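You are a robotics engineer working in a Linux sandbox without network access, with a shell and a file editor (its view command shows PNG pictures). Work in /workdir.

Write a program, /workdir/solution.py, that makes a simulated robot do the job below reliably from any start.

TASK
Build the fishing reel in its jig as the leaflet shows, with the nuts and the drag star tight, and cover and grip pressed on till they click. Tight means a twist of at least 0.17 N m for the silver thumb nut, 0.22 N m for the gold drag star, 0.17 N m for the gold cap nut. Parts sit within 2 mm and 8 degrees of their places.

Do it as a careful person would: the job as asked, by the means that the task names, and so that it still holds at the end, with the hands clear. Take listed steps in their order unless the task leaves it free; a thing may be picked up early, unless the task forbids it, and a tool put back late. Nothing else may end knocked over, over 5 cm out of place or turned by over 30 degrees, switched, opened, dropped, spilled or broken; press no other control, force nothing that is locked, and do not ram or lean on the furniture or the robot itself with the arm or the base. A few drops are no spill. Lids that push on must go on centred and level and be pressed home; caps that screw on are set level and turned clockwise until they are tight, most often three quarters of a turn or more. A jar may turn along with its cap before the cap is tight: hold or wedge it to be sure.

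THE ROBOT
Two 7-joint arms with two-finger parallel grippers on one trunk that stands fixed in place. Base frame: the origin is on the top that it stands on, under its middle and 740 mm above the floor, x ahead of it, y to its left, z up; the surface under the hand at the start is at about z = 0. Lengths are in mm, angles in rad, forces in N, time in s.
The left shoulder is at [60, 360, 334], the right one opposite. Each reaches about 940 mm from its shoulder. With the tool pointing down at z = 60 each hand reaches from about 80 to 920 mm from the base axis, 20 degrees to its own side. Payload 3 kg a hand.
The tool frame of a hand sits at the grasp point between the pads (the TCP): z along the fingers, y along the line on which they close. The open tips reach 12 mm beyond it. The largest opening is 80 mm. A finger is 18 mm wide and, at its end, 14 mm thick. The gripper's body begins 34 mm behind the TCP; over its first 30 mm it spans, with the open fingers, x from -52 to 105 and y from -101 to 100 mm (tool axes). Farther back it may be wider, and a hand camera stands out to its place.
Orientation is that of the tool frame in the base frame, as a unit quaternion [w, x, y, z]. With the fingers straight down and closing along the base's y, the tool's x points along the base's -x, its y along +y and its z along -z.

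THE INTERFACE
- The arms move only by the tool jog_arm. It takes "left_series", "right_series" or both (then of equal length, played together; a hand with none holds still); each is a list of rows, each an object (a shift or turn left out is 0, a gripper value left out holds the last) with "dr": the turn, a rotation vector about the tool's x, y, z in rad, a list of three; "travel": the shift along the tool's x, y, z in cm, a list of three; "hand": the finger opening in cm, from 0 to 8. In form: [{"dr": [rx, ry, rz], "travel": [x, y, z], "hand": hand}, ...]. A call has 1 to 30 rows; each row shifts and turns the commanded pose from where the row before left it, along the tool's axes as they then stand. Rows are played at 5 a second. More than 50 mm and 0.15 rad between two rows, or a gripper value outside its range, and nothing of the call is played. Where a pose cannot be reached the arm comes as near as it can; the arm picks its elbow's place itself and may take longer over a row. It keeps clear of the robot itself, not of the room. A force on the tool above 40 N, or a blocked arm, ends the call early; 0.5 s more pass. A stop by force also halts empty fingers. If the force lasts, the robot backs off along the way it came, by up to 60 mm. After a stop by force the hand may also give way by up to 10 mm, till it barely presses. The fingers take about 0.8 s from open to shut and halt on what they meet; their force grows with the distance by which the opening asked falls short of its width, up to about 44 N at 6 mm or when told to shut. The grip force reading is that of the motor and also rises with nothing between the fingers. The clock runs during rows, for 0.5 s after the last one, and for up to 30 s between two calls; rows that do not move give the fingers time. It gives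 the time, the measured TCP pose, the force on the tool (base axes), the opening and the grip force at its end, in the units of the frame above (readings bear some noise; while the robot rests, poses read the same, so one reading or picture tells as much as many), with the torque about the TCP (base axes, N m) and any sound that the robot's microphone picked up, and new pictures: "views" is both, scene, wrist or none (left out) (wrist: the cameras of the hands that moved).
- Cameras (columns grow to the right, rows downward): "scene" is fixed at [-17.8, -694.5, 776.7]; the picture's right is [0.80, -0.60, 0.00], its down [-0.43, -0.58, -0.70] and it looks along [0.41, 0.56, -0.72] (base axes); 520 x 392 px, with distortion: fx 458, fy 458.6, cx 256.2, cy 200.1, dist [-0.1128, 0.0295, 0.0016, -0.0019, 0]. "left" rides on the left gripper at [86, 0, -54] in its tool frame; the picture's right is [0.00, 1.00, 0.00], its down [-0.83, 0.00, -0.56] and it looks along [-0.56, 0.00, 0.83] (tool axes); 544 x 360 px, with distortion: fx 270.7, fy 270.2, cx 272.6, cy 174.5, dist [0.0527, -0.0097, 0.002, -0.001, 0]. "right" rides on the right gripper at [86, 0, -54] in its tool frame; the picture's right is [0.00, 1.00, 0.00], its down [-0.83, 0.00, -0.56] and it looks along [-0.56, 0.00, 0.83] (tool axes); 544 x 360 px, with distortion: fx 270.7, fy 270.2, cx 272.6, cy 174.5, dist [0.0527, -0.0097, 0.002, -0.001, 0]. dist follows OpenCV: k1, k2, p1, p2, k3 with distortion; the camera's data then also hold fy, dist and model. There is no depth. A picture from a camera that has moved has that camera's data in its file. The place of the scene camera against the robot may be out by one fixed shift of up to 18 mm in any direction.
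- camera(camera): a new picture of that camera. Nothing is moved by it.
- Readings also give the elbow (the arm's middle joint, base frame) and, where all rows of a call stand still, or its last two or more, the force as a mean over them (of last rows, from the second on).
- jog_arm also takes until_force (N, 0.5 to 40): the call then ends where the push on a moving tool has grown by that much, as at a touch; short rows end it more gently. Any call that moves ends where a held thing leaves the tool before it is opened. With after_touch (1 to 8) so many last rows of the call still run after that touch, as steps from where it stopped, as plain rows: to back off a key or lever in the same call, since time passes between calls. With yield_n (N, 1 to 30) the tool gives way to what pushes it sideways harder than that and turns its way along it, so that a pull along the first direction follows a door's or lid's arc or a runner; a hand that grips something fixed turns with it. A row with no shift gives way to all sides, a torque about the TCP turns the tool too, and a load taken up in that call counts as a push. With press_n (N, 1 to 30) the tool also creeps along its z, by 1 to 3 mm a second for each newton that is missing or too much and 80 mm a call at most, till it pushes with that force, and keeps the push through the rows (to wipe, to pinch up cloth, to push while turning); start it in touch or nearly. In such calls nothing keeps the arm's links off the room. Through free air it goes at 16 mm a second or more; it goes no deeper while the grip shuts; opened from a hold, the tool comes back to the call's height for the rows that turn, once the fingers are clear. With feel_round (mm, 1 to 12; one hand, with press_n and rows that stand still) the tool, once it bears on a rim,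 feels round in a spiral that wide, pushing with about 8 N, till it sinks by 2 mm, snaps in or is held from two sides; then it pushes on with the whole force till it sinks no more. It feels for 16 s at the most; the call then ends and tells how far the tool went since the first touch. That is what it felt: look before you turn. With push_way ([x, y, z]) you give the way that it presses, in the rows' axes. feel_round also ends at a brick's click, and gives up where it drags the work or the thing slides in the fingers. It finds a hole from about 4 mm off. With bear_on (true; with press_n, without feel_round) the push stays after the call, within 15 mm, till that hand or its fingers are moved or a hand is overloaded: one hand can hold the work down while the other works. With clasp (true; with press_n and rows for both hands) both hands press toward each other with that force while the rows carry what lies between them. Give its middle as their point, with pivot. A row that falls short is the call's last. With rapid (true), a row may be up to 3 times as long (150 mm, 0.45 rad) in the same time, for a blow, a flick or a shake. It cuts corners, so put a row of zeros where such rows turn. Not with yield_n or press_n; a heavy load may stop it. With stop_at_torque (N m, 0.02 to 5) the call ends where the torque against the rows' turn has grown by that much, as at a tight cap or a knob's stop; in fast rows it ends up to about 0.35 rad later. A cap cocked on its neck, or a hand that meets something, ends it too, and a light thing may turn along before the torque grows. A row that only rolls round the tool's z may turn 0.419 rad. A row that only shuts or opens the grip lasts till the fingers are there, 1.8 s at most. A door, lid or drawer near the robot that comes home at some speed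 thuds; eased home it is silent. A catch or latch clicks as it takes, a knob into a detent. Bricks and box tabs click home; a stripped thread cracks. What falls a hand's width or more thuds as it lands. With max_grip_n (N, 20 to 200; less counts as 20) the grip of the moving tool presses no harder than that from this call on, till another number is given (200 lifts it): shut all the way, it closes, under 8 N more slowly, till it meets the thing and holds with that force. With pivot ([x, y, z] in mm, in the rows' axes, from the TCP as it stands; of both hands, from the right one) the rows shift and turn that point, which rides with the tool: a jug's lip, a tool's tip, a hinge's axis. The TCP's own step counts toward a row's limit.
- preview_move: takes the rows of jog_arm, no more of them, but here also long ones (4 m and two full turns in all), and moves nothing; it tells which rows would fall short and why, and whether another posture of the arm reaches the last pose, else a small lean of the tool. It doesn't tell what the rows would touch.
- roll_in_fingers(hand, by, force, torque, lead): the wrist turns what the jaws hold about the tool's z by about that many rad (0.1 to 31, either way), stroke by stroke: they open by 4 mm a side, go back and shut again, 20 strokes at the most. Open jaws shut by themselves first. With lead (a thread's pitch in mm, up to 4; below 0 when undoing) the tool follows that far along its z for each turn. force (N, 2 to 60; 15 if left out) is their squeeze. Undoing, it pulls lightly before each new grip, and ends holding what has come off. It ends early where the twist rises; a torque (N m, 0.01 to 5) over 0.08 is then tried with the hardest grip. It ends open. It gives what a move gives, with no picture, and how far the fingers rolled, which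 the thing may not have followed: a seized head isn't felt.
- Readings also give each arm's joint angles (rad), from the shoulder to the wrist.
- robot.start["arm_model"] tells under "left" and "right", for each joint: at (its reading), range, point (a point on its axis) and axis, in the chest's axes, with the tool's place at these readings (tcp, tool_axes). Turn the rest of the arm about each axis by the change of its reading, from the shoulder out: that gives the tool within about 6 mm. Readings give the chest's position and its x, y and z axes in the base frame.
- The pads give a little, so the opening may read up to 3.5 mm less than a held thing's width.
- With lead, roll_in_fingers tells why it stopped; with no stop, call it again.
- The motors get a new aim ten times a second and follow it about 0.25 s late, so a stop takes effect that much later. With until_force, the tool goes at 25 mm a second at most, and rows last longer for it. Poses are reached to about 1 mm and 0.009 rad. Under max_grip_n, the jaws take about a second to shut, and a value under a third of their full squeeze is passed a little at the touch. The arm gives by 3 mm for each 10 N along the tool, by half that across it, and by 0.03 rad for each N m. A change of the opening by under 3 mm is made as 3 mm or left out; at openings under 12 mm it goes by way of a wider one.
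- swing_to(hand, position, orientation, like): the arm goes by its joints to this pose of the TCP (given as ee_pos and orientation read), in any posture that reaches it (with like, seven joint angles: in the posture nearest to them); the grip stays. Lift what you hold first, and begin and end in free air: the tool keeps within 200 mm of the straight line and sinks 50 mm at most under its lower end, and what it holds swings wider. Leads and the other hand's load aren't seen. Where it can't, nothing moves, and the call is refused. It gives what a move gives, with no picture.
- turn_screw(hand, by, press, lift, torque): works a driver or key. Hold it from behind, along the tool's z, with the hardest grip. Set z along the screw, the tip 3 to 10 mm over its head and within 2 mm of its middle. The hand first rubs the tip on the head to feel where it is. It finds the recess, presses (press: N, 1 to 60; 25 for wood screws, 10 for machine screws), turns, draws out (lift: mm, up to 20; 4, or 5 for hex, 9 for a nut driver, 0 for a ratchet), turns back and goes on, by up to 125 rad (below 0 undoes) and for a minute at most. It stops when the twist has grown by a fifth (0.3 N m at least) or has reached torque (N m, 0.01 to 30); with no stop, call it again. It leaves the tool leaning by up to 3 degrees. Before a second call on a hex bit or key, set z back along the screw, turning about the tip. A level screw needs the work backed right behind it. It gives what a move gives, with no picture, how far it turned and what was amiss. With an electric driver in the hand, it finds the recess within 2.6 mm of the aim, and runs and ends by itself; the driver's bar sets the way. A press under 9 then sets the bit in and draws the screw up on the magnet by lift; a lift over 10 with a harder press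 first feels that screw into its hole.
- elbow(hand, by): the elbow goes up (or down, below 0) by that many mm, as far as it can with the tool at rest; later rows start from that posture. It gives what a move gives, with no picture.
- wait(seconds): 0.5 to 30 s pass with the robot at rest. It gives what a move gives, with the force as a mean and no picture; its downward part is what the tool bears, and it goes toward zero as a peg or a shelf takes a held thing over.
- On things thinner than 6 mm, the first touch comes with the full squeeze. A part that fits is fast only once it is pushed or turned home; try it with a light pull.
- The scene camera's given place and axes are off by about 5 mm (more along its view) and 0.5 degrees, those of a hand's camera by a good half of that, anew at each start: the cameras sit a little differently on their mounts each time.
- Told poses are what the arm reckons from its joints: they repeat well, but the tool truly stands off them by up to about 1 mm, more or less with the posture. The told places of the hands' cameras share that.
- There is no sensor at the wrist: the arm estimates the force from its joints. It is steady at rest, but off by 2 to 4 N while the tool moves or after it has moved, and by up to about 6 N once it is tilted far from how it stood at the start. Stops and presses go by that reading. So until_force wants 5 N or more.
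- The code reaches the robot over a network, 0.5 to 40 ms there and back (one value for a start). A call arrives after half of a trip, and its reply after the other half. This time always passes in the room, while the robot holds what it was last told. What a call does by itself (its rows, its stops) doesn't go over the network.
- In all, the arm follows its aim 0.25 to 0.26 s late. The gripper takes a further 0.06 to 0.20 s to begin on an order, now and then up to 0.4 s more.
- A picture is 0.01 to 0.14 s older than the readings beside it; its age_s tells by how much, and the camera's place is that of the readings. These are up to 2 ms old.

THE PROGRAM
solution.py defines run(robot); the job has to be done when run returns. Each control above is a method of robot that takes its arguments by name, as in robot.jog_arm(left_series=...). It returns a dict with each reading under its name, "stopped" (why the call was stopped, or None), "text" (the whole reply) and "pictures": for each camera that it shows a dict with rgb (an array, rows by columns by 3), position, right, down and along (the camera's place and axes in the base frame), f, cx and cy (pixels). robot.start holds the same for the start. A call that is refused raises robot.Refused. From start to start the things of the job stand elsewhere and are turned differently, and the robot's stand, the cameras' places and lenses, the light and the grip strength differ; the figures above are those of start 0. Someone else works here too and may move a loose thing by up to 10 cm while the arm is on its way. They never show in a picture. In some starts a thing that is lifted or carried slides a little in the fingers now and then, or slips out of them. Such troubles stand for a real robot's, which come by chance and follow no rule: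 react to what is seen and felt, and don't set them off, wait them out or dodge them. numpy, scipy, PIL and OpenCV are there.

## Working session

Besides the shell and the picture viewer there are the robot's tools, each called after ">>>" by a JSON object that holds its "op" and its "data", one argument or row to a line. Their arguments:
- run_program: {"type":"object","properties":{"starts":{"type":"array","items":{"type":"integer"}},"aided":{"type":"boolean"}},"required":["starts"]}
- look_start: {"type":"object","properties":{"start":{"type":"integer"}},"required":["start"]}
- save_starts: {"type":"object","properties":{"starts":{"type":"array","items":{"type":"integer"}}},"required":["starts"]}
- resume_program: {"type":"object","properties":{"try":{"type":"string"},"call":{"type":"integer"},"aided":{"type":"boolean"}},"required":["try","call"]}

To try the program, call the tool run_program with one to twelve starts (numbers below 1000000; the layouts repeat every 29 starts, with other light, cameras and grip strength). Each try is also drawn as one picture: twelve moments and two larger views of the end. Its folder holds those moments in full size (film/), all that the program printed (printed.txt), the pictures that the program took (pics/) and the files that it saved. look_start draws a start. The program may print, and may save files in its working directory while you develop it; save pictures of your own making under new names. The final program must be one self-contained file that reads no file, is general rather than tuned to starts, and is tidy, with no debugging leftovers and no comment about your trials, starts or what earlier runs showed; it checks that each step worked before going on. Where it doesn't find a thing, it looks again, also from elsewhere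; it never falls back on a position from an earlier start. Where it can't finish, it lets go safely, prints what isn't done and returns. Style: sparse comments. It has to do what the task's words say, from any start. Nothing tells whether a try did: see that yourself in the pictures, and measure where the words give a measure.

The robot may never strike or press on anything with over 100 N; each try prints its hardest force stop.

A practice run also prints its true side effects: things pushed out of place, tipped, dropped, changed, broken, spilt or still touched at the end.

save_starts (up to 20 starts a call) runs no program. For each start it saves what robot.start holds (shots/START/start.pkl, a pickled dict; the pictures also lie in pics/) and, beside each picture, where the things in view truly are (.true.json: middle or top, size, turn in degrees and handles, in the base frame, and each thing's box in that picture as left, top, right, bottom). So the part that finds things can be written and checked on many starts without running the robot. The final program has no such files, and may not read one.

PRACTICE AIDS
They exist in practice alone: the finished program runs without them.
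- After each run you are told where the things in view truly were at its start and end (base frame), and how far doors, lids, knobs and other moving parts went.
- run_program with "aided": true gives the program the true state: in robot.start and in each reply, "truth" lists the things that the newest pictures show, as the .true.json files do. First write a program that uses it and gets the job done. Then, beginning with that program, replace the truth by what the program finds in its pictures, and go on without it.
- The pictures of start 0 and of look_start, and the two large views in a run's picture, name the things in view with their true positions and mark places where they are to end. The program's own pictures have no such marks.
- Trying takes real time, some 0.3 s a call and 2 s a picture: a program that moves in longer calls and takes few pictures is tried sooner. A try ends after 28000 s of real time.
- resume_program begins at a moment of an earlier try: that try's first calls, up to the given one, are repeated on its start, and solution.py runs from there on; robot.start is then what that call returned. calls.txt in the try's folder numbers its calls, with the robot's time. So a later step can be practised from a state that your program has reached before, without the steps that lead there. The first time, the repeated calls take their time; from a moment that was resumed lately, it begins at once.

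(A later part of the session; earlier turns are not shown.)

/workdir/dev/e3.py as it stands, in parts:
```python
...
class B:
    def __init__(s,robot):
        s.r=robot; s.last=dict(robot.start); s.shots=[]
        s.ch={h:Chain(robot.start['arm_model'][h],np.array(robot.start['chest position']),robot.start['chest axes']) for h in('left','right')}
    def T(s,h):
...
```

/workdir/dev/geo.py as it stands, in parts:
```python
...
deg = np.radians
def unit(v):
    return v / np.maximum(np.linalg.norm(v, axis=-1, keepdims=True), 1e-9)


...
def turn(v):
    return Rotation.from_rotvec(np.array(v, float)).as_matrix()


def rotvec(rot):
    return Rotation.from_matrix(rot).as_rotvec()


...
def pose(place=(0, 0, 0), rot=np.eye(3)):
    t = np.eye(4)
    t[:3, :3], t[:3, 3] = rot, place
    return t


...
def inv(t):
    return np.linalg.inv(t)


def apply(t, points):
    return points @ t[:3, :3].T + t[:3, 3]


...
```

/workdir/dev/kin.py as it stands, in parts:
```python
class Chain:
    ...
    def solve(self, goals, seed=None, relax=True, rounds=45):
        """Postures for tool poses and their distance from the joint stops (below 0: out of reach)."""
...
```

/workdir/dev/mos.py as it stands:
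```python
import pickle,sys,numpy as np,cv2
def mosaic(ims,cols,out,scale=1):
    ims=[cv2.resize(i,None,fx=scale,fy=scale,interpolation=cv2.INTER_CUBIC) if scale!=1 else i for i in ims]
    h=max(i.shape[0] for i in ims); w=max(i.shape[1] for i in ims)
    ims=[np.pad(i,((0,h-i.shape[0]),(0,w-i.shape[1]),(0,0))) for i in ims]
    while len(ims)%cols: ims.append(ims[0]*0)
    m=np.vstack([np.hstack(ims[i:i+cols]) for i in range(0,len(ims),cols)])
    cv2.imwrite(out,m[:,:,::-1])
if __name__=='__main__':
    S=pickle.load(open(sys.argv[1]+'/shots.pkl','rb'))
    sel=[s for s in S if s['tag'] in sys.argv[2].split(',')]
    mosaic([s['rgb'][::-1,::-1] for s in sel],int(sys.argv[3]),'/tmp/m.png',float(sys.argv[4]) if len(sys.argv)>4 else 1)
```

```bash
cd /workdir; head -c 5500 runs/006_start2/printed.txt; ls runs runs/006_start2/film
```

```text
right swing [ 350. -420.  350.] err [-0.2  0.  -0.2] [ 0.    -0.006  0.   ] dq [ 0.   -0.   -0.    0.   -0.   -0.01  0.  ] t 1.4 None
left swing [330. 200. 300.] err [-0.3  0.4  0.1] [-0.004 -0.002 -0.004] dq [-0.   -0.   -0.    0.    0.   -0.   -0.01] t 3.2 None
left swing [285.   0. 170.] err [ 0.  -0.3 -0.4] [ 0.006 -0.006  0.   ] dq [-0.03  0.    0.04 -0.   -0.01 -0.    0.01] t 5.0 None
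swing [285.0, -0.3, 169.6] [0.003, 0.0, 1.0, 0.003] [0.9, -0.5, -0.7] [0.12, 0.27, 0.17] 79.9 0.0 5.0
wait [285.2, 0.0, 169.9] [0.003, 0.0, 1.0, 0.001] [0.8, -0.8, -0.9] [0.17, 0.23, 0.14] 79.9 0.2 6.5
zero [285.2, 0.0, 169.9] [0.003, 0.0, 1.0, 0.001] [0.8, -0.7, -0.8] [0.17, 0.23, 0.14] 79.9 0.1 7.2
zero [285.2, 0.0, 169.9] [0.003, 0.0, 1.0, 0.001] [0.9, -0.7, -0.8] [0.17, 0.23, 0.14] 79.9 0.1 7.9
zero [285.2, 0.0, 169.9] [0.003, 0.0, 1.0, 0.001] [0.8, -0.7, -0.8] [0.17, 0.23, 0.14] 79.9 0.0 8.6
x.3 [285.2, 0.0, 169.9] [0.003, 0.0, 1.0, 0.001] [0.9, -0.7, -0.9] [0.17, 0.23, 0.14] 79.9 0.0 9.3
x.3 [284.0, -0.1, 169.8] [0.003, 0.0, 1.0, 0.001] [1.2, -1.1, -0.9] [0.25, 0.23, 0.25] 79.9 0.1 10.0
x.3 [284.0, -0.1, 169.8] [0.003, 0.0, 1.0, 0.001] [1.3, -1.0, -0.9] [0.25, 0.24, 0.25] 79.9 0.1 10.7
x.3 [284.0, -0.1, 169.8] [0.003, 0.0, 1.0, 0.001] [1.3, -1.0, -0.9] [0.25, 0.24, 0.25] 79.9 0.0 11.4
x.3 [283.3, 0.0, 169.9] [0.003, 0.0, 1.0, 0.001] [0.8, -1.1, -1.4] [0.18, 0.09, 0.17] 79.9 0.0 12.2
x.3 [283.3, 0.0, 169.8] [0.003, 0.0, 1.0, 0.001] [0.8, -1.1, -1.3] [0.18, 0.09, 0.16] 79.9 0.1 12.9
x-.3 [283.3, 0.0, 169.8] [0.003, 0.0, 1.0, 0.001] [0.9, -1.1, -1.3] [0.17, 0.09, 0.17] 79.9 0.0 13.6
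x-.3 [283.3, 0.0, 169.8] [0.003, 0.0, 1.0, 0.001] [0.9, -1.1, -1.4] [0.18, 0.09, 0.17] 79.9 0.0 14.3
x-.3 [284.1, -0.1, 169.8] [0.003, 0.0, 1.0, 0.001] [0.0, -1.6, -1.8] [0.13, 0.14, 0.04] 79.9 0.1 15.0
x-.3 [284.1, -0.1, 169.8] [0.003, 0.0, 1.0, 0.001] [-0.1, -1.6, -1.8] [0.12, 0.14, 0.04] 79.9 0.1 15.7
z10 [283.9, -0.2, 160.0] [0.003, 0.0, 1.0, 0.001] [-0.4, -1.7, -1.2] [0.38, 0.03, 0.32] 79.9 0.1 16.4
z10 [283.8, -0.1, 149.7] [0.002, 0.0, 1.0, 0.002] [0.1, -1.5, -1.3] [0.14, 0.06, 0.23] 79.9 0.1 17.1
z10 [283.8, 0.0, 140.2] [0.002, 0.0, 1.0, 0.001] [0.9, -0.8, -0.7] [0.25, 0.23, 0.14] 79.9 0.0 17.8
back [285.7, 0.3, 169.5] [-0.002, 0.0, 1.0, 0.001] [1.2, -1.0, -1.6] [0.26, 0.24, -0.06] 79.9 0.1 18.6
back [284.9, -0.0, 170.5] [-0.002, 0.0, 1.0, -0.004] [0.6, 0.0, -0.5] [0.07, 0.21, -0.07] 79.9 0.1 19.3
back [284.7, -0.1, 169.7] [0.002, 0.0, 1.0, 0.001] [1.0, 0.7, -0.6] [-0.02, 0.04, 0.05] 79.9 0.1 20.0
real 19.996066331863403
grip [284.6, -0.1, 169.8] [0.002, 0.0, 1.0, 0.001] [1.0, 0.6, -0.6] [-0.02, 0.04, 0.06] 79.9 0.0 20.7
grip [284.6, -0.1, 169.8] [0.002, 0.0, 1.0, 0.001] [1.1, 0.6, -0.7] [-0.01, 0.05, 0.06] 50.0 0.1 21.8
grip [284.6, -0.1, 169.7] [0.002, 0.0, 1.0, 0.001] [1.0, 0.6, -0.6] [-0.02, 0.05, 0.06] 25.2 0.1 22.8
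grip [284.6, -0.1, 169.8] [0.002, 0.0, 1.0, 0.001] [1.0, 0.7, -0.5] [-0.02, 0.05, 0.06] 10.0 0.0 23.7
grip [284.6, -0.1, 169.7] [0.002, 0.0, 1.0, 0.001] [1.1, 0.7, -0.6] [-0.02, 0.06, 0.05] 0.0 31.8 24.6
real 8.265737533569336
left swing [264.   0. 163.] err [ 0.1 -0.7 -0.1] [ 0.002 -0.006  0.   ] dq [-0.06  0.    0.06 -0.   -0.   -0.    0.  ] t 26.9 None
left swing [305.   0. 182.] err [-0.1 -0.2 -0.3] [-0.001 -0.001 -0.004] dq [ 0.01  0.   -0.01 -0.    0.   -0.   -0.  ] t 28.3 None
left swing [270.  15. 163.] err [-0.1 -0.2  0.1] [ 0.     0.    -0.002] dq [-0.05 -0.    0.05 -0.    0.01  0.   -0.01] t 29.6 None
left swing [299. -14. 182.] err [-0.3  0.5 -0.4] [ 0.003  0.    -0.002] dq [-0.03  0.    0.03 -0.   -0.01  0.    0.  ] t 31.2 None
left swing [285.  21. 163.] err [ 0.1 -0.6  0.1] [ 0.001 -0.001 -0.003] dq [-0.06  0.    0.06 -0.    0.01  0.   -0.01] t 33.0 None
left swing [285. -20. 182.] err [ 0.4  0.4 -0.4] [ 0.003  0.    -0.   ] dq [-0.01  0.    0.01 -0.   -0.    0.    0.  ] t 34.5 None
left swing [300.  15. 163.] err [-0.3  0.6 -0. ] [-0.005  0.002 -0.001] dq [ 0.   -0.   -0.    0.    0.01 -0.   -0.01] t 36.7 None
left swing [271. -14. 182.] err [-0.2 -0.3  0.5] [ 0.002 -0.003  0.002] dq [-0.08  0.    0.08 -0.   -0.    0.01  0.  ] t 38.3 None
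left swing [306.   0. 163.] err [-0.1 -0.2 -0.2] [-0.006 -0.002 -0.002] dq [-0.02  0.    0.02  0.    0.   -0.01 -0.  ] t 40.9 None
left swing [265.  -0. 182.] err [ 0.4 -0.2  0.1] [0.004 0.001 0.001] dq [-0.02  0.    0.03 -0.    0.01  0.   -0.01] t 42.7 None
left swing [270. -15. 163.] err [-0.1 -0.1  0.3] [0.003 0.003 0.   ] dq [-0.13 -0.    0.13 -0.    0.01  0.   -0.01] t 47.7 None
left swing [299.  14. 182.] err [-0.1 -0.2  0.2] [ 0.004 -0.002 -0.003] dq [-0.08 -0.    0.08 -0.    0.    0.01 -0.  ] t 49.5 None
left swing [285. -21. 163.] err [-0.1 -0.4  0.3] [0.    0.003 0.001] dq [ 0.   -0.03 -0.01 -0.01 -0.04  0.01  0.03] t 56.1 None
left swing [285.  20. 182.] err [ 0.1  0.  -0. ] [-0.002 -0.005 -0.002] dq [ 0.   -0.   -0.01 -0.   -0.02 -0.    0.01] t 57.8 None
stopped stopped in row 3 (left hand): the arm was blocked (forearm on something outside); the commanded pose is now the measured one
left swing [350. 420. 350.] err [ -47. -385.  -87.] [-0.317  0.34   1.744] dq [ 1.79  0.2  -0.85  0.08 -0.47 -0.76 -3.14] t 62.1 stopped (left hand): the arm was blocked (forearm on something outside); the commanded pose is now the measured one
refused it found no way there; nothing moved
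refused it found no way there; nothing moved
refused it found no way there; nothing moved
refused it found no way there; nothing moved
refused it found no way there; nothing moveruns:
002_start1
003_start1
004_start2
006_start2

runs/006_start2/film:
00_0s.png
01_6s.png
02_12s.png
03_18s.png
04_24s.png
05_30s.png
06_37s.png
07_43s.png
08_48s.png
09_56s.png
10_62s.png
11_64s.png
```

```bash
cd /workdir; python3 - <<'E'
import sys; sys.path.insert(0,'dev')
from mos import *
a=[cv2.imread(f)[:,:,::-1] for f in ('runs/006_start2/film/09_56s.png','runs/006_start2/film/10_62s.png')]
for i in (1,17): a.append(pickle.load(open(f'shots/{i}/start.pkl','rb'))['pictures']['scene']['rgb'])
mosaic(a,2,'/tmp/m.png',1.4)
S=pickle.load(open('runs/006_start2/shots.pkl','rb')); print(S[-1]['q'],S[-2]['q'])
E
```

```text
{'left': array([ 2.005, -0.436, -1.309,  2.864, -0.661,  0.148, -3.409]), 'right': array([-0.15 , -0.846, -0.045,  2.752, -0.037,  1.234, -0.168])} {'left': array([ 2.567, -0.269, -1.583,  2.566, -0.464,  0.627, -3.341]), 'right': array([-0.15 , -0.848, -0.047,  2.752, -0.038,  1.234, -0.168])}
```

View /tmp/m.png

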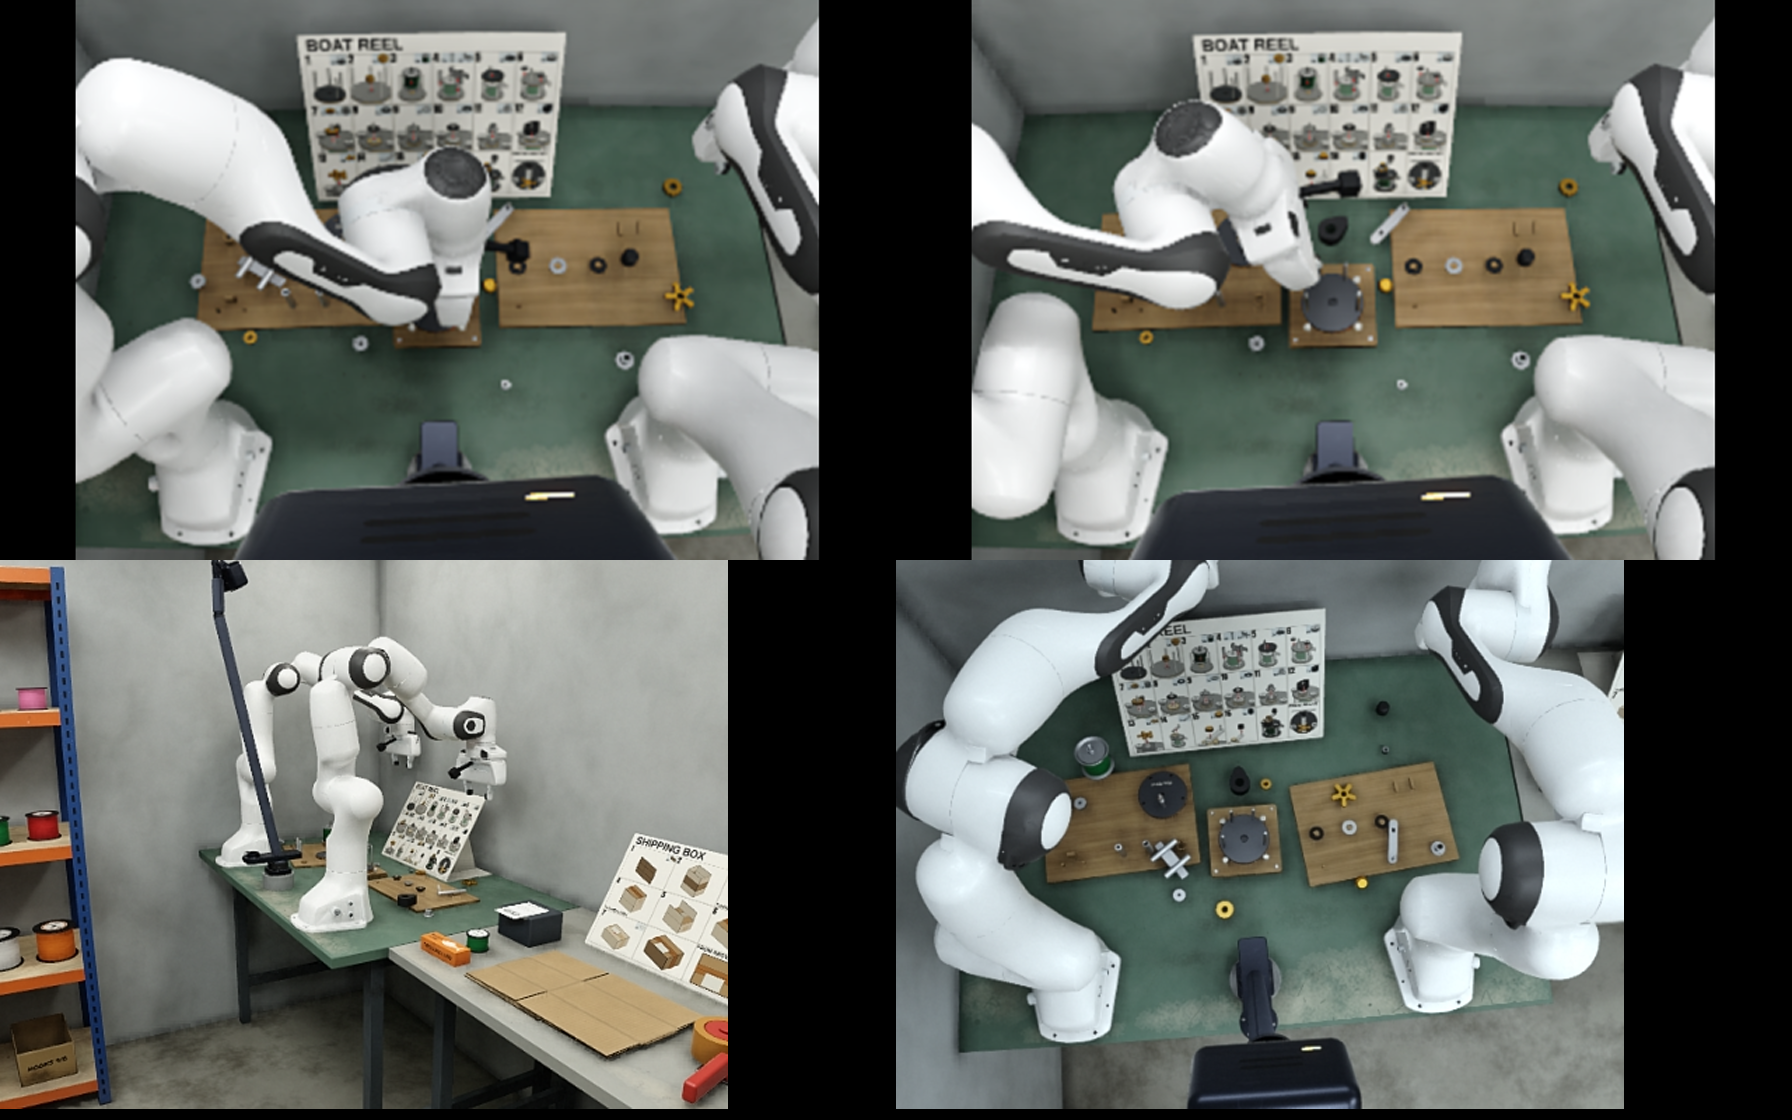

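```bash
cd /workdir
cat > dev/shape.py <<'E'
GOLD, SILVER, BLACK, BRAID, WOOD, MAT = range(6)


def circle(r, x=0.0, y=0.0):
    a = np.linspace(0, 2 * np.pi, int(np.clip(4 * r, 20, 120)), endpoint=False)
    return np.c_[x + r * np.cos(a), y + r * np.sin(a)]


def oblong(dx, dy, x=0.0, y=0.0):
    return np.array([[-dx, -dy], [dx, -dy], [dx, dy], [-dx, dy]]) / 2 + [x, y]


def hull(*outlines):
    return cv2.convexHull(np.vstack(outlines).astype(np.float32))[:, 0].astype(float)


class Shape:
    """A body made of upright prisms (outline, foot, top, material); no material cuts a hole."""

    def __init__(self, *prisms, cell=0.5):
        self.prisms, self.cell = prisms, cell
        corners = np.vstack([np.c_[o, np.full(len(o), z)] for o, *zs, m in prisms for z in zs if m is not None])
        self.low, self.high = corners.min(0), corners.max(0)
        self.middle, self.radius = (self.low + self.high) / 2, np.linalg.norm(self.high - self.low) / 2
        self.origin = self.low - 2 * cell
        self.grid = np.full(np.ceil((self.high - self.low) / cell).astype(int) + 4, -1, np.int8)
        for outline, foot, top, material in prisms:
            fine = np.zeros((4 * self.grid.shape[0], 4 * self.grid.shape[1]), np.uint8)
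            cv2.fillPoly(fine, [np.round((outline - self.origin[:2])[:, ::-1] * 64 / cell).astype(np.int32)], 1, shift=4)
            a, b = np.maximum(0, np.round((np.array([foot, top]) - self.origin[2]) / cell).astype(int))
            self.grid[fine[2::4, 2::4] > 0, a:b] = -1 if material is None else material
        self.trace_edges()
        self.sample_skin()

    def material(self, points):
        index = np.clip(((points - self.origin) / self.cell).astype(int), 0, np.array(self.grid.shape) - 1)
        return self.grid[index[..., 0], index[..., 1], index[..., 2]]

    def trace_edges(self):
        rows = []
        for k, (outline, foot, top, material) in enumerate(self.prisms):
            sign = -1 if material is None else 1
            sides = np.c_[np.roll(outline, -1, 0) - outline, np.zeros(len(outline))]
            normals = sign * unit(np.cross(sides, Z))
            for start, side, normal, before in zip(outline, sides, normals, np.roll(normals, 1, 0)):
                n = max(1, round(np.linalg.norm(side) / (3 * self.cell)))
                for t in (np.arange(n) + 0.5) / n:
                    for z, up in ((foot, -sign), (top, sign)):
                        rows.append([*(start + t * side[:2]), z, *unit(side), *normal, *(up * Z), 1, k])
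                n = max(1, round((top - foot) / (3 * self.cell)))
                for z in foot + (np.arange(n) + 0.5) * (top - foot) / n:
                    rows.append([*start, z, *Z, *normal, *before, normal @ before < 0.75, k])
        rows = np.array(rows)
        point, a, b, sharp = rows[:, :3], rows[:, 6:9].copy(), rows[:, 9:12].copy(), rows[:, 12] > 0
        step = 1.3 * self.cell
        around = np.array([self.material(point + step * (i * a + j * b)) for i in (-1, 1) for j in (-1, 1)])
        count = (around >= 0).sum(0)
        for hollow, flip in (((count == 3) & (around[1] < 0), 6), ((count == 3) & (around[2] < 0), 9)):
            rows[hollow, flip:flip + 3] *= -1
        for lone, flip in (((count == 1) & (around[1] >= 0), 9), ((count == 1) & (around[2] >= 0), 6)):
            rows[lone, flip:flip + 3] *= -1
        mixed = (count == 2) & (around.max(0) != np.where(around < 0, 9, around).min(0))
        rows = rows[np.where(sharp, (count % 2 == 1) | mixed, (around[0] >= 0) & (around[3] < 0))]
        self.point, self.tangent, self.face_a, self.face_b = np.split(rows[:, :12], 4, 1)
        self.sharp, self.prism = rows[:, 12] > 0, rows[:, 13].astype(int)

    def sample_skin(self):
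        solid = self.grid >= 0
        index = np.argwhere(solid & ~ndimage.binary_erosion(solid))
        points = self.origin + (index + 0.5) * self.cell
        spacing = max(2.0, self.cell * np.sqrt(len(points) / 1500))
        mixed = np.random.default_rng(0).permutation(len(points))
        keep = mixed[np.unique((points[mixed] // spacing), axis=0, return_index=True)[1]]
        self.skin = points[keep]
        offsets = np.argwhere(np.ones((5, 5, 5))) - 2
        self.skin_normal = unit((self.material(self.skin[:, None] + offsets * self.cell) < 0) @ offsets.astype(float))
        self.skin_material = self.material(self.skin)

    def hides(self, points, eye):
        """Whether the body stands between these points and the eye, all in its own frame."""
        way = unit(eye - points)
        with np.errstate(divide="ignore", invalid="ignore"):
            a, b = (self.low - points) / way, (self.high - points) / way
        near = np.maximum(np.nanmax(np.minimum(a, b), 1), 0)
        far = np.minimum(np.nanmin(np.maximum(a, b), 1), np.linalg.norm(eye - points, axis=1))
        hit = near < far
        if hit.any():
            steps = np.linspace(0, 1, int(np.clip((far - near)[hit].max() / 1.5, 3, 60)))
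            along = near[hit, None] + (far - near)[hit, None] * steps
            hit[hit] = (self.material(points[hit, None] + along[..., None] * way[hit, None]) >= 0).any(1)
        return hit

    def seen_edges(self, eye):
        way = eye - self.point
        a, b = (way * self.face_a).sum(1) > 0, (way * self.face_b).sum(1) > 0
        index = np.flatnonzero(np.where(self.sharp, a | b, a != b))
        off = self.point[index] + 1.6 * self.cell * unit(self.face_a[index] + self.face_b[index])
        return index[~self.hides(off, eye)]

    def seen_skin(self, eye):
        index = np.flatnonzero((unit(eye - self.skin) * self.skin_normal).sum(1) > 0.3)
        return index[~self.hides(self.skin[index] + 2.5 * self.cell * self.skin_normal[index], eye)]
E
cat > dev/view.py <<'E'
class View:
    """One picture of a hand camera."""

    def __init__(self, picture, hand, tool, gap, mount):
        self.hand, self.tool, self.gap, self.mount = hand, tool, gap, mount
        self.rgb = picture["rgb"]
        self.size = np.array(self.rgb.shape[1::-1])
        self.focal = np.array([picture["f"], picture.get("fy", picture["f"])])
        self.centre = np.array([picture["cx"], picture["cy"]])
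        self.dist = np.array(picture.get("dist", np.zeros(5)), float)
        axes = Rotation.from_matrix(np.c_[picture["right"], picture["down"], picture["along"]]).as_matrix()
        self.told = pose(picture["position"], axes)
        tone = np.log(cv2.GaussianBlur(self.rgb.astype(np.float32), (0, 0), 0.6) + 14)
        self.tone = tone @ np.float32([[0.33, 1.3, 0.6], [0.34, -1.3, 0.6], [0.33, 0, -1.2]])

    @property
    def frame(self):
        return self.told @ self.mount

    @property
    def eye(self):
        return self.frame[:3, 3]

    def project(self, points, frame=None):
        frame = self.frame if frame is None else frame
        p = (points - frame[:3, 3]) @ frame[:3, :3]
        depth = np.maximum(p[..., 2], 1e-3)
        x, y = np.clip(p[..., 0] / depth, -1.5, 1.5), np.clip(p[..., 1] / depth, -1.5, 1.5)
        k1, k2, p1, p2, k3 = self.dist
        r = x * x + y * y
        radial = 1 + r * (k1 + r * (k2 + r * k3))
        bent = [x * radial + 2 * p1 * x * y + p2 * (r + 2 * x * x), y * radial + 2 * p2 * x * y + p1 * (r + 2 * y * y)]
        return np.stack(bent, -1) * self.focal + self.centre

    def rays(self, pixels):
        plain = (np.reshape(pixels, (-1, 1, 2)).astype(float) - self.centre) / self.focal
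        plain = cv2.undistortPoints(plain, np.eye(3), self.dist)[:, 0]
        return unit(np.c_[plain, np.ones(len(plain))]) @ self.frame[:3, :3].T

    def inside(self, pixels, margin=3):
        return ((pixels >= margin) & (pixels <= self.size - 1 - margin)).all(-1)

    def edge_offsets(self, pixels, normals, reach):
        """Distance along each normal to the likeliest edge, and how strong that edge is."""
        steps = np.arange(-reach - 1, reach + 1.1, 0.5)
        across = normals[:, ::-1] * [1, -1]
        line = pixels[:, None] + steps[:, None] * normals[:, None]
        profile = sum(sample(self.tone, line + s * across[:, None], cv2.INTER_CUBIC) for s in (-1, 0, 1)) / 3
        slope = np.linalg.norm(profile[:, 2:] - profile[:, :-2], axis=2)
        left, mid, right = slope[:, :-2], slope[:, 1:-1], slope[:, 2:]
        steps = steps[2:-2]
        merit = np.where((mid >= left) & (mid >= right), mid / (mid + 0.15), 0) * np.exp(-0.7 * (steps / reach) ** 2)
        pick = np.arange(len(pixels)), merit.argmax(1)
        shift = 0.25 * (right[pick] - left[pick]) / np.maximum(2 * mid[pick] - left[pick] - right[pick], 1e-6)
        return steps[pick[1]] + np.clip(shift, -0.25, 0.25), mid[pick] * (merit[pick] > 0)


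def sample(image, pixels, how=cv2.INTER_LINEAR):
    return cv2.remap(image, pixels.astype(np.float32), None, how, borderMode=cv2.BORDER_REPLICATE)
E
cat > dev/meas.py <<'E'
# dev: bundle fit of poses, mounts and prism dimensions
import pickle,sys
for f in ('geo','shape','view'): exec(open(f'/workdir/dev/{f}.py').read())
sys.path.insert(0,'/workdir/dev')
from mos import mosaic
np.set_printoptions(precision=2,suppress=True,linewidth=160)
def load(run,tags=None,mounts=None):
    S=pickle.load(open(f'/workdir/runs/{run}/shots.pkl','rb')); mounts=mounts or {'left':np.eye(4),'right':np.eye(4)}
    out=[]
    for s in S:
        if tags is None or s['tag'] in tags:
            h=s['cam']; tool=s['tools'][h] if 'tools' in s else pose(*s['pose'])
            v=View(s,h,tool,s['gaps'][h] if 'gaps' in s else 80,mounts[h]); v.s=s; out.append(v)
    return out
def nudge(d): return pose(d[:3],turn(d[3:]))
def fingermask(v,px):
    return ~((px[:,1]>250)&(np.abs(px[:,0]-v.centre[0])>v.gap*1.25-12))
def measure(v,sh,T,reach,frame=None,mask=True):
    F=v.frame if frame is None else frame
    i=sh.seen_edges(apply(inv(T),F[:3,3]))
    P=apply(T,sh.point[i]); px=v.project(P,F); t=v.project(P+0.2*sh.tangent[i]@T[:3,:3].T,F)-px
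    ok=v.inside(px,6)&(fingermask(v,px) if mask else True)
    i,px,t=i[ok],px[ok],t[ok]; n=unit(t)[:,::-1]*[1,-1]
    if not len(i): return i,px,n,np.zeros(0),np.zeros(0)
    off,st=v.edge_offsets(px,n,reach)
    return i,px,n,off,st
def bundle(views,sh,T,mount=True,each=0,dims=False,reaches=(8,6,4,3,2,2,2,1.5,1.5),free=(0,1,2,3,4,5),mask=True):
    hands=sorted({v.hand for v in views}); nd=5*len(sh.prisms) if dims else 0
    ex=[np.eye(4) for v in views]; N=6+12+6*len(views)+nd
    acc=np.zeros(N); pts=sh.point.copy(); keep=sh.point
    sgn=np.array([-1 if p[3] is None else 1 for p in sh.prisms])
    def dimJ(i):
        k=sh.prism[i]; up=np.abs(sh.tangent[i,2])<.5
        top=np.abs(keep[i,2]-np.array([p[2] for p in sh.prisms])[k])<1e-3
        nrm=np.where(up[:,None],np.cross(sh.tangent[i],Z),unit(sh.face_a[i]+sh.face_b[i])*sgn[k,None])
        return k,[np.tile(X,(len(i),1)),np.tile(Y,(len(i),1)),nrm,(up&~top)[:,None]*Z,(up&top)[:,None]*Z]
    for reach in reaches:
        H=np.zeros((N,N)); g=np.zeros(N); res=[]
        sh.point=pts
        for vi,v in enumerate(views):
            F=v.frame@ex[vi]
            i,px,n,off,st=measure(v,sh,T,reach,F,mask)
            if not len(i): continue
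            w=st/(st+0.1)/(1+(off/(0.25*reach))**2)
            J=np.zeros((len(i),N)); P=apply(T,pts[i])
            for k in range(6):
                d=np.zeros(6); d[k]=e=0.01 if k<3 else 1e-4
                if k in free: J[:,k]=((v.project(apply(T@nudge(d),pts[i]),F)-px)*n).sum(1)/e
                c=((v.project(P,F@nudge(d))-px)*n).sum(1)/e
                if mount: J[:,6+6*hands.index(v.hand)+k]=c
                if each: J[:,18+6*vi+k]=c
            if dims:
                k,D=dimJ(i)
                for j,d in enumerate(D): J[np.arange(len(i)),N-nd+5*k+j]=((v.project(apply(T,pts[i]+0.01*d),F)-px)*n).sum(1)/0.01
            H+=J.T@(J*w[:,None]); g+=J.T@(w*off); res.append(np.median(np.abs(off)))
        pr=np.r_[np.full(3,1e-4),np.full(3,1.),np.tile([1/9]*3+[1/.005**2]*3,2),np.tile(np.array([1.]*3+[1/.003**2]*3)/max(each,1e-3)**2,len(views)),np.full(nd,2.)]
        a=acc.copy(); a[:6]=0
        d=np.linalg.solve(H+np.diag(pr),g-pr*a); acc+=d
        T=T@nudge(d[:6])
        for hi,h in enumerate(hands):
            m=[v for v in views if v.hand==h][0].mount; m[:]=m@nudge(d[6+6*hi:12+6*hi])
        ex=[e@nudge(d[18+6*vi:24+6*vi]) for vi,e in enumerate(ex)]
        if dims:
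            k,D=dimJ(np.arange(len(pts))); pts=pts+sum(D[j]*d[N-nd+5*k+j][:,None] for j in range(5))
    sh.point=keep
    print('res',np.round(np.mean(res),3),'T',T[:3,3],np.degrees(rotvec(T[:3,:3])))
    if mount:
        for hi,h in enumerate(hands): m=[v for v in views if v.hand==h][0].mount; print(h,'mount',m[:3,3],np.degrees(rotvec(m[:3,:3])))
    if dims:
        for k,p in enumerate(sh.prisms):
            c=(p[0].max(0)+p[0].min(0))/2; r=(p[0].max(0)-p[0].min(0))/2; a=acc[N-nd+5*k:N-nd+5*k+5]
            print(f'  prism {k}: c {c+a[:2]} r {r+a[2]} z {p[1]+a[3]:.2f} {p[2]+a[4]:.2f}   (d {a})')
    return T,ex
def draw(v,items,scale=4,half=None,ex=np.eye(4),centre=None,flip=True):
    F=v.frame@ex; sh,T=items[0]
    c=v.project(apply(T,sh.middle) if centre is None else np.array(centre,float),F)
    half=half or int(sh.radius*v.focal[0]/np.linalg.norm(F[:3,3]-T[:3,3])*1.15)+4
    scale=scale if scale<50 else scale/(2*half)
    s=-scale if flip else scale; W=int(2*half*scale)
    M=np.array([[s,0,W/2-s*c[0]],[0,s,W/2-s*c[1]]])
    im=cv2.warpAffine(v.rgb,M,(W,W),flags=cv2.INTER_CUBIC)
    im=(255*(im/255.)**0.75).astype(np.uint8)
    for sh,T in items:
        i=sh.seen_edges(apply(inv(T),F[:3,3]))
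        for p in v.project(apply(T,sh.point[i]),F)@M[:,:2].T+M[:,2]: cv2.circle(im,(int(p[0]*16),int(p[1]*16)),12,(255,0,60),-1,cv2.LINE_AA,4)
    return im
def polar(r,a): return r*np.cos(deg(a)),r*np.sin(deg(a))
E
cat > /tmp/j.py <<'E'
exec(open('/workdir/dev/meas.py').read())
V=load('006_start2',['jig'])
def jig():
    P=[(oblong(140,140),-20,-8,WOOD),(circle(52),-8,0,BLACK),(circle(8),-5,0,None)]
    for s in(1,-1):
        P+=[(circle(3,*polar(45,108*s)),0,91,SILVER),(circle(3,*polar(45,30*s)),0,76,SILVER)]
        for a in(45,135): P+=[(circle(6,*polar(59,a*s)),-8,-1,SILVER),(circle(3.5,*polar(85,a*s)),-8,-6.5,SILVER)]
    return Shape(*P)
import time; t=time.time(); sh=jig(); print(time.time()-t,len(sh.point),len(sh.skin))
T,ex=bundle(V,sh,pose([285,0,20]),each=0.2,dims=True)
mosaic([draw(V[i],[(sh,T)],800,half=135,ex=ex[i]) for i in (0,5)],2,'/tmp/m.png')
E
python3 /tmp/j.py
```

```text
0.5475594997406006 7532 1504
res 0.242 T [284.72   0.52  26.61] [ 0.09 -0.   -0.11]
left mount [ 1.77 -0.41 -3.7 ] [ 0.06 -0.06  0.17]
  prism 0: c [0.12 0.06] r [74.26 74.26] z -12.41 -10.47   (d [ 0.12  0.06  4.26  7.59 -2.47])
  prism 1: c [0.12 0.  ] r [52.86 52.86] z -1.23 -1.10   (d [ 0.12  0.    0.86  6.77 -1.1 ])
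  prism 2: c [0.17 0.05] r [8.28 8.28] z -3.42 -1.50   (d [ 0.17  0.05  0.28  1.58 -1.5 ])
  prism 3: c [-15.24  42.56] r [2.84 2.84] z -0.09 88.91   (d [-1.33 -0.24 -0.16 -0.09 -2.09])
  prism 4: c [39.4  22.65] r [2.72 2.72] z -0.19 73.93   (d [ 0.43  0.15 -0.28 -0.19 -2.07])
  prism 5: c [42.67 42.5 ] r [6.48 6.48] z -5.31 -3.63   (d [ 0.95  0.78  0.48  2.69 -2.63])
  prism 6: c [59.99 59.92] r [2.25 2.25] z -8.00 -6.76   (d [-0.11 -0.18 -1.25  0.   -0.26])
  prism 7: c [-42.5  42.5] r [6.54 6.54] z -5.21 -3.41   (d [-0.78  0.78  0.54  2.79 -2.41])
  prism 8: c [-59.43  59.45] r [2.88 2.88] z -8.22 -7.11   (d [ 0.68 -0.66 -0.62 -0.22 -0.61])
  prism 9: c [-14.96 -42.56] r [2.82 2.82] z -0.08 87.48   (d [-1.06  0.24 -0.18 -0.08 -3.52])
  prism 10: c [ 39.42 -22.75] r [2.65 2.65] z -0.17 74.04   (d [ 0.45 -0.25 -0.35 -0.17 -1.96])
  prism 11: c [ 42.53 -42.72] r [6.35 6.35] z -5.60 -3.47   (d [ 0.81 -1.    0.35  2.4  -2.47])
  prism 12: c [ 59.67 -59.72] r [2.59 2.59] z -7.99 -6.52   (d [-0.43  0.39 -0.91  0.01 -0.02])
  prism 13: c [-42.55 -42.52] r [6.47 6.47] z -5.12 -3.45   (d [-0.83 -0.8   0.47  2.88 -2.45])
  prism 14: c [-59.28 -59.43] r [2.76 2.76] z -7.89 -7.01   (d [ 0.82  0.67 -0.74  0.11 -0.51])
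```

View /tmp/m.png

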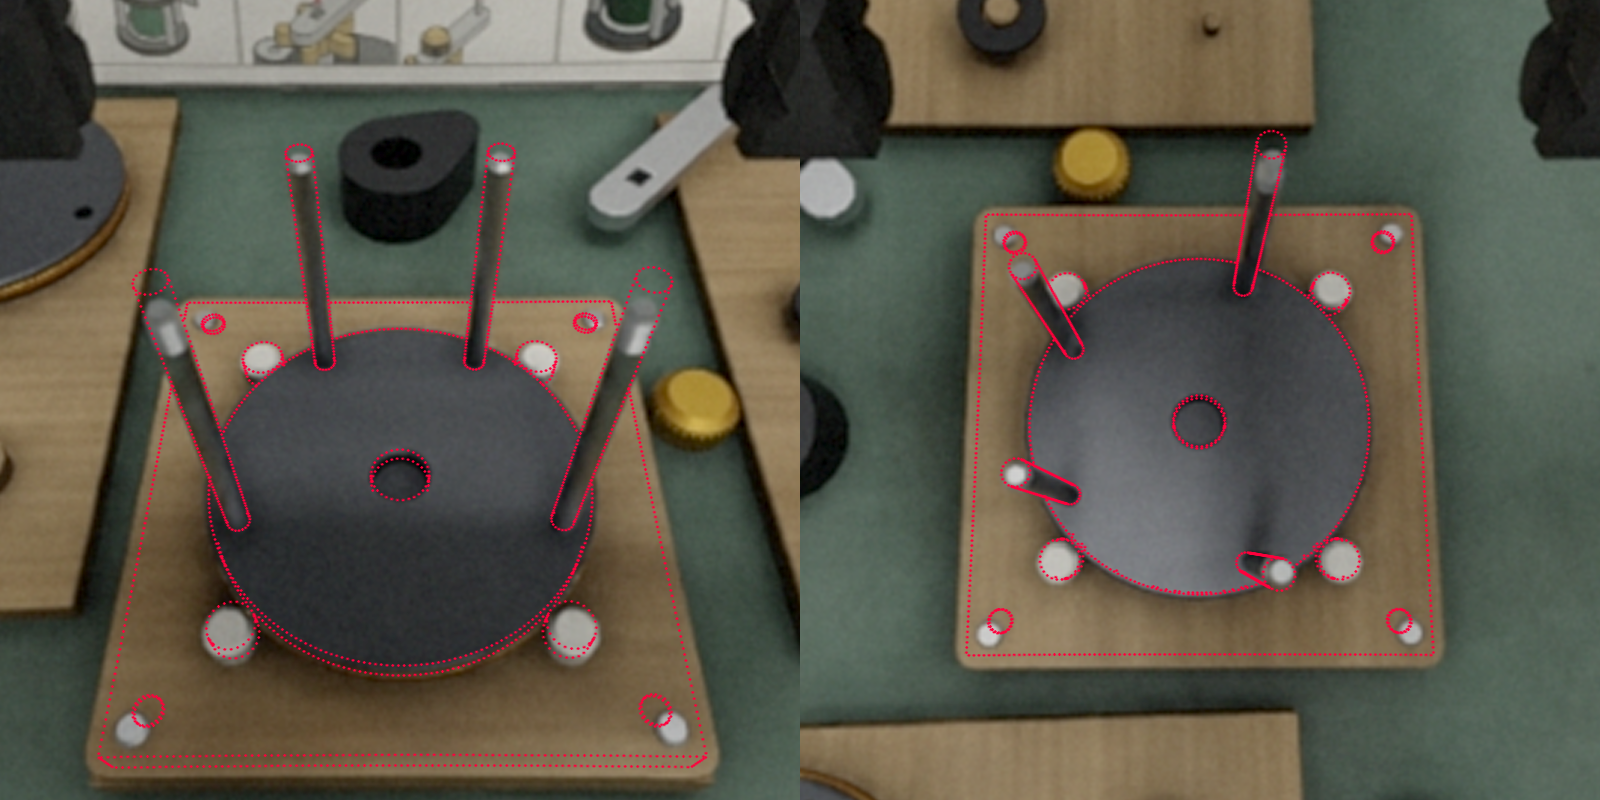

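```bash
cd /workdir; cat > /tmp/j.py <<'E'
exec(open('/workdir/dev/meas.py').read())
M={'left':np.eye(4),'right':np.eye(4)}
V=load('006_start2',['jig','fing'],M); W=load('004_start2',['jig','survey'],M)
V=V[:1]+V[5:]+[W[i] for i in (2,3,4,5,6,7,10,11)]
def jig():
    P=[(oblong(150,150),-25,-13,WOOD),(circle(52),-2,0,BLACK),(circle(8.2),-6,0,None)]
    for s in(1,-1):
        P+=[(circle(2.8,*polar(45,110*s)),0,85,SILVER),(circle(2.8,*polar(45,30*s)),0,72,SILVER)]
        for a in(45,135): P+=[(circle(6.3,*polar(59.5,a*s)),-13,-3,SILVER),(circle(3.5,*polar(65*2**.5,a*s)),-13,-11.5,SILVER)]
    return Shape(*P)
sh=jig()
T,ex=bundle(V,sh,pose([285,0,25]),each=0.2,dims=True)
for v,e in zip(V,ex): print(v.hand, v.tool[:3,3], v.frame[:3,:3]@e[:3,3],np.degrees(rotvec(e[:3,:3])))
mosaic([draw(V[i],[(sh,T)],800,half=125,ex=ex[i]) for i in (1,18)],2,'/tmp/m.png')
E
python3 /tmp/j.py
```

```text
res 0.238 T [285.06   0.55  28.54] [0.13 0.01 0.06]
left mount [ 1.36  0.07 -0.03] [0.11 0.06 0.02]
right mount [ 0.02 -0.75 -0.72] [-0.03 -0.08  0.36]
  prism 0: c [-0.11 -0.1 ] r [72.75 72.75] z -25.00 -11.03   (d [-0.11 -0.1  -2.25  0.    1.97])
  prism 1: c [-0.15 -0.1 ] r [51.71 51.71] z -2.50 -1.72   (d [-0.15 -0.1  -0.29 -0.5  -1.72])
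  prism 2: c [-0.13 -0.11] r [7.93 7.93] z -6.00 -2.38   (d [-0.13 -0.11 -0.27  0.   -2.38])
  prism 3: c [-15.18  41.51] r [2.77 2.77] z -0.43 83.79   (d [ 0.21 -0.78 -0.03 -0.43 -1.21])
  prism 4: c [38.12 22.01] r [2.71 2.71] z -0.46 70.08   (d [-0.86 -0.49 -0.09 -0.46 -1.92])
  prism 5: c [41.53 41.54] r [6.27 6.29] z -11.83 -4.36   (d [-0.57 -0.53 -0.    1.17 -1.36])
  prism 6: c [65.21 64.93] r [3.07 3.07] z -12.99 -11.96   (d [ 0.21 -0.07 -0.43  0.01 -0.46])
  prism 7: c [-41.92  41.53] r [6.2  6.21] z -11.24 -4.21   (d [ 0.13 -0.55 -0.08  1.76 -1.21])
  prism 8: c [-62.8   62.26] r [3.41 3.41] z -10.07 -9.79   (d [ 2.2  -2.74 -0.09  2.93  1.71])
  prism 9: c [-15.1  -41.43] r [2.51 2.51] z -0.42 83.47   (d [ 0.29  0.86 -0.29 -0.42 -1.53])
  prism 10: c [ 38.   -22.12] r [2.64 2.64] z -0.44 70.03   (d [-0.97  0.38 -0.16 -0.44 -1.97])
  prism 11: c [ 41.38 -42.02] r [6.07 6.08] z -12.10 -4.26   (d [-0.71  0.05 -0.21  0.9  -1.26])
  prism 12: c [ 63.04 -63.37] r [3.21 3.21] z -11.81 -10.98   (d [-1.96  1.63 -0.29  1.19  0.52])
  prism 13: c [-42.02 -41.89] r [6.09 6.1 ] z -11.60 -4.26   (d [ 0.03  0.18 -0.19  1.4  -1.26])
  prism 14: c [-62.6  -62.64] r [3.27 3.27] z -9.82 -9.71   (d [ 2.4   2.36 -0.23  3.18  1.79])
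left [284.6  -0.1 169.8] [-0.11 -0.04  0.12] [-0.01  0.    0.  ]
left [264.1  -0.7 162.8] [-0.08  0.1  -0.29] [0.03 0.01 0.  ]
left [304.7  -0.2 181.8] [ 0.37 -0.25  0.17] [-0.07 -0.05 -0.04]
left [270.1  14.6 163. ] [ 0.41 -0.29 -0.3 ] [-0.03  0.    0.03]
left [298.7 -13.5 181.7] [-0.11  0.13  0.02] [ 0.02 -0.   -0.01]
left [285.1  20.4 163. ] [ 0.26 -0.07  0.09] [-0.01  0.02  0.02]
left [285.4 -19.4 181.7] [-0.69 -0.06 -0.06] [ 0.01 -0.08  0.05]
left [299.5  15.4 162.9] [-0.04  0.08 -0.1 ] [ 0.01 -0.01 -0.  ]
left [270.8 -14.3 182.6] [-0.06 -0.11  0.06] [-0.01 -0.01 -0.03]
left [305.9  -0.2 162.7] [ 0.1  -0.03 -0.04] [ 0. -0. -0.]
left [265.6  -0.2 182.2] [ 0.16 -0.24  0.07] [ 0.01  0.03 -0.01]
left [270.1 -14.9 163.2] [-0.07 -0.1  -0.18] [ 0.04 -0.01 -0.01]
left [298.9  13.8 182.3] [-0.01 -0.   -0.08] [ 0.01  0.01 -0.  ]
left [284.9 -21.4 163.2] [ 0.2  -0.08  0.02] [ 0.01 -0.01 -0.  ]
left [285.1  19.8 182.1] [0.24 0.14 0.1 ] [-0.01 -0.03  0.  ]
left [210.7 130.1 289.7] [-0.47  0.54 -0.22] [0.08 0.12 0.04]
left [369.8 129.6 289.5] [0.13 0.2  0.05] [-0.02  0.03  0.  ]
left [315.2   1.8 179.8] [0.03 0.03 0.01] [-0.   -0.   -0.01]
left [241.   -0.1 165.8] [-0.16  0.12  0.1 ] [0.01 0.02 0.  ]
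left [258.3  46.6 160.8] [-0.09 -0.08  0.31] [-0.03 -0.01 -0.03]
left [311.4  47.  161.5] [-0.01  0.    0.15] [-0.01 -0.02 -0.  ]
right [ 209.7 -130.1  289.8] [-0.1  -0.16 -0.09] [ 0.02 -0.04 -0.01]
right [ 371.5 -130.8  289.6] [0.09 0.16 0.1 ] [-0.02  0.04  0.02]
```

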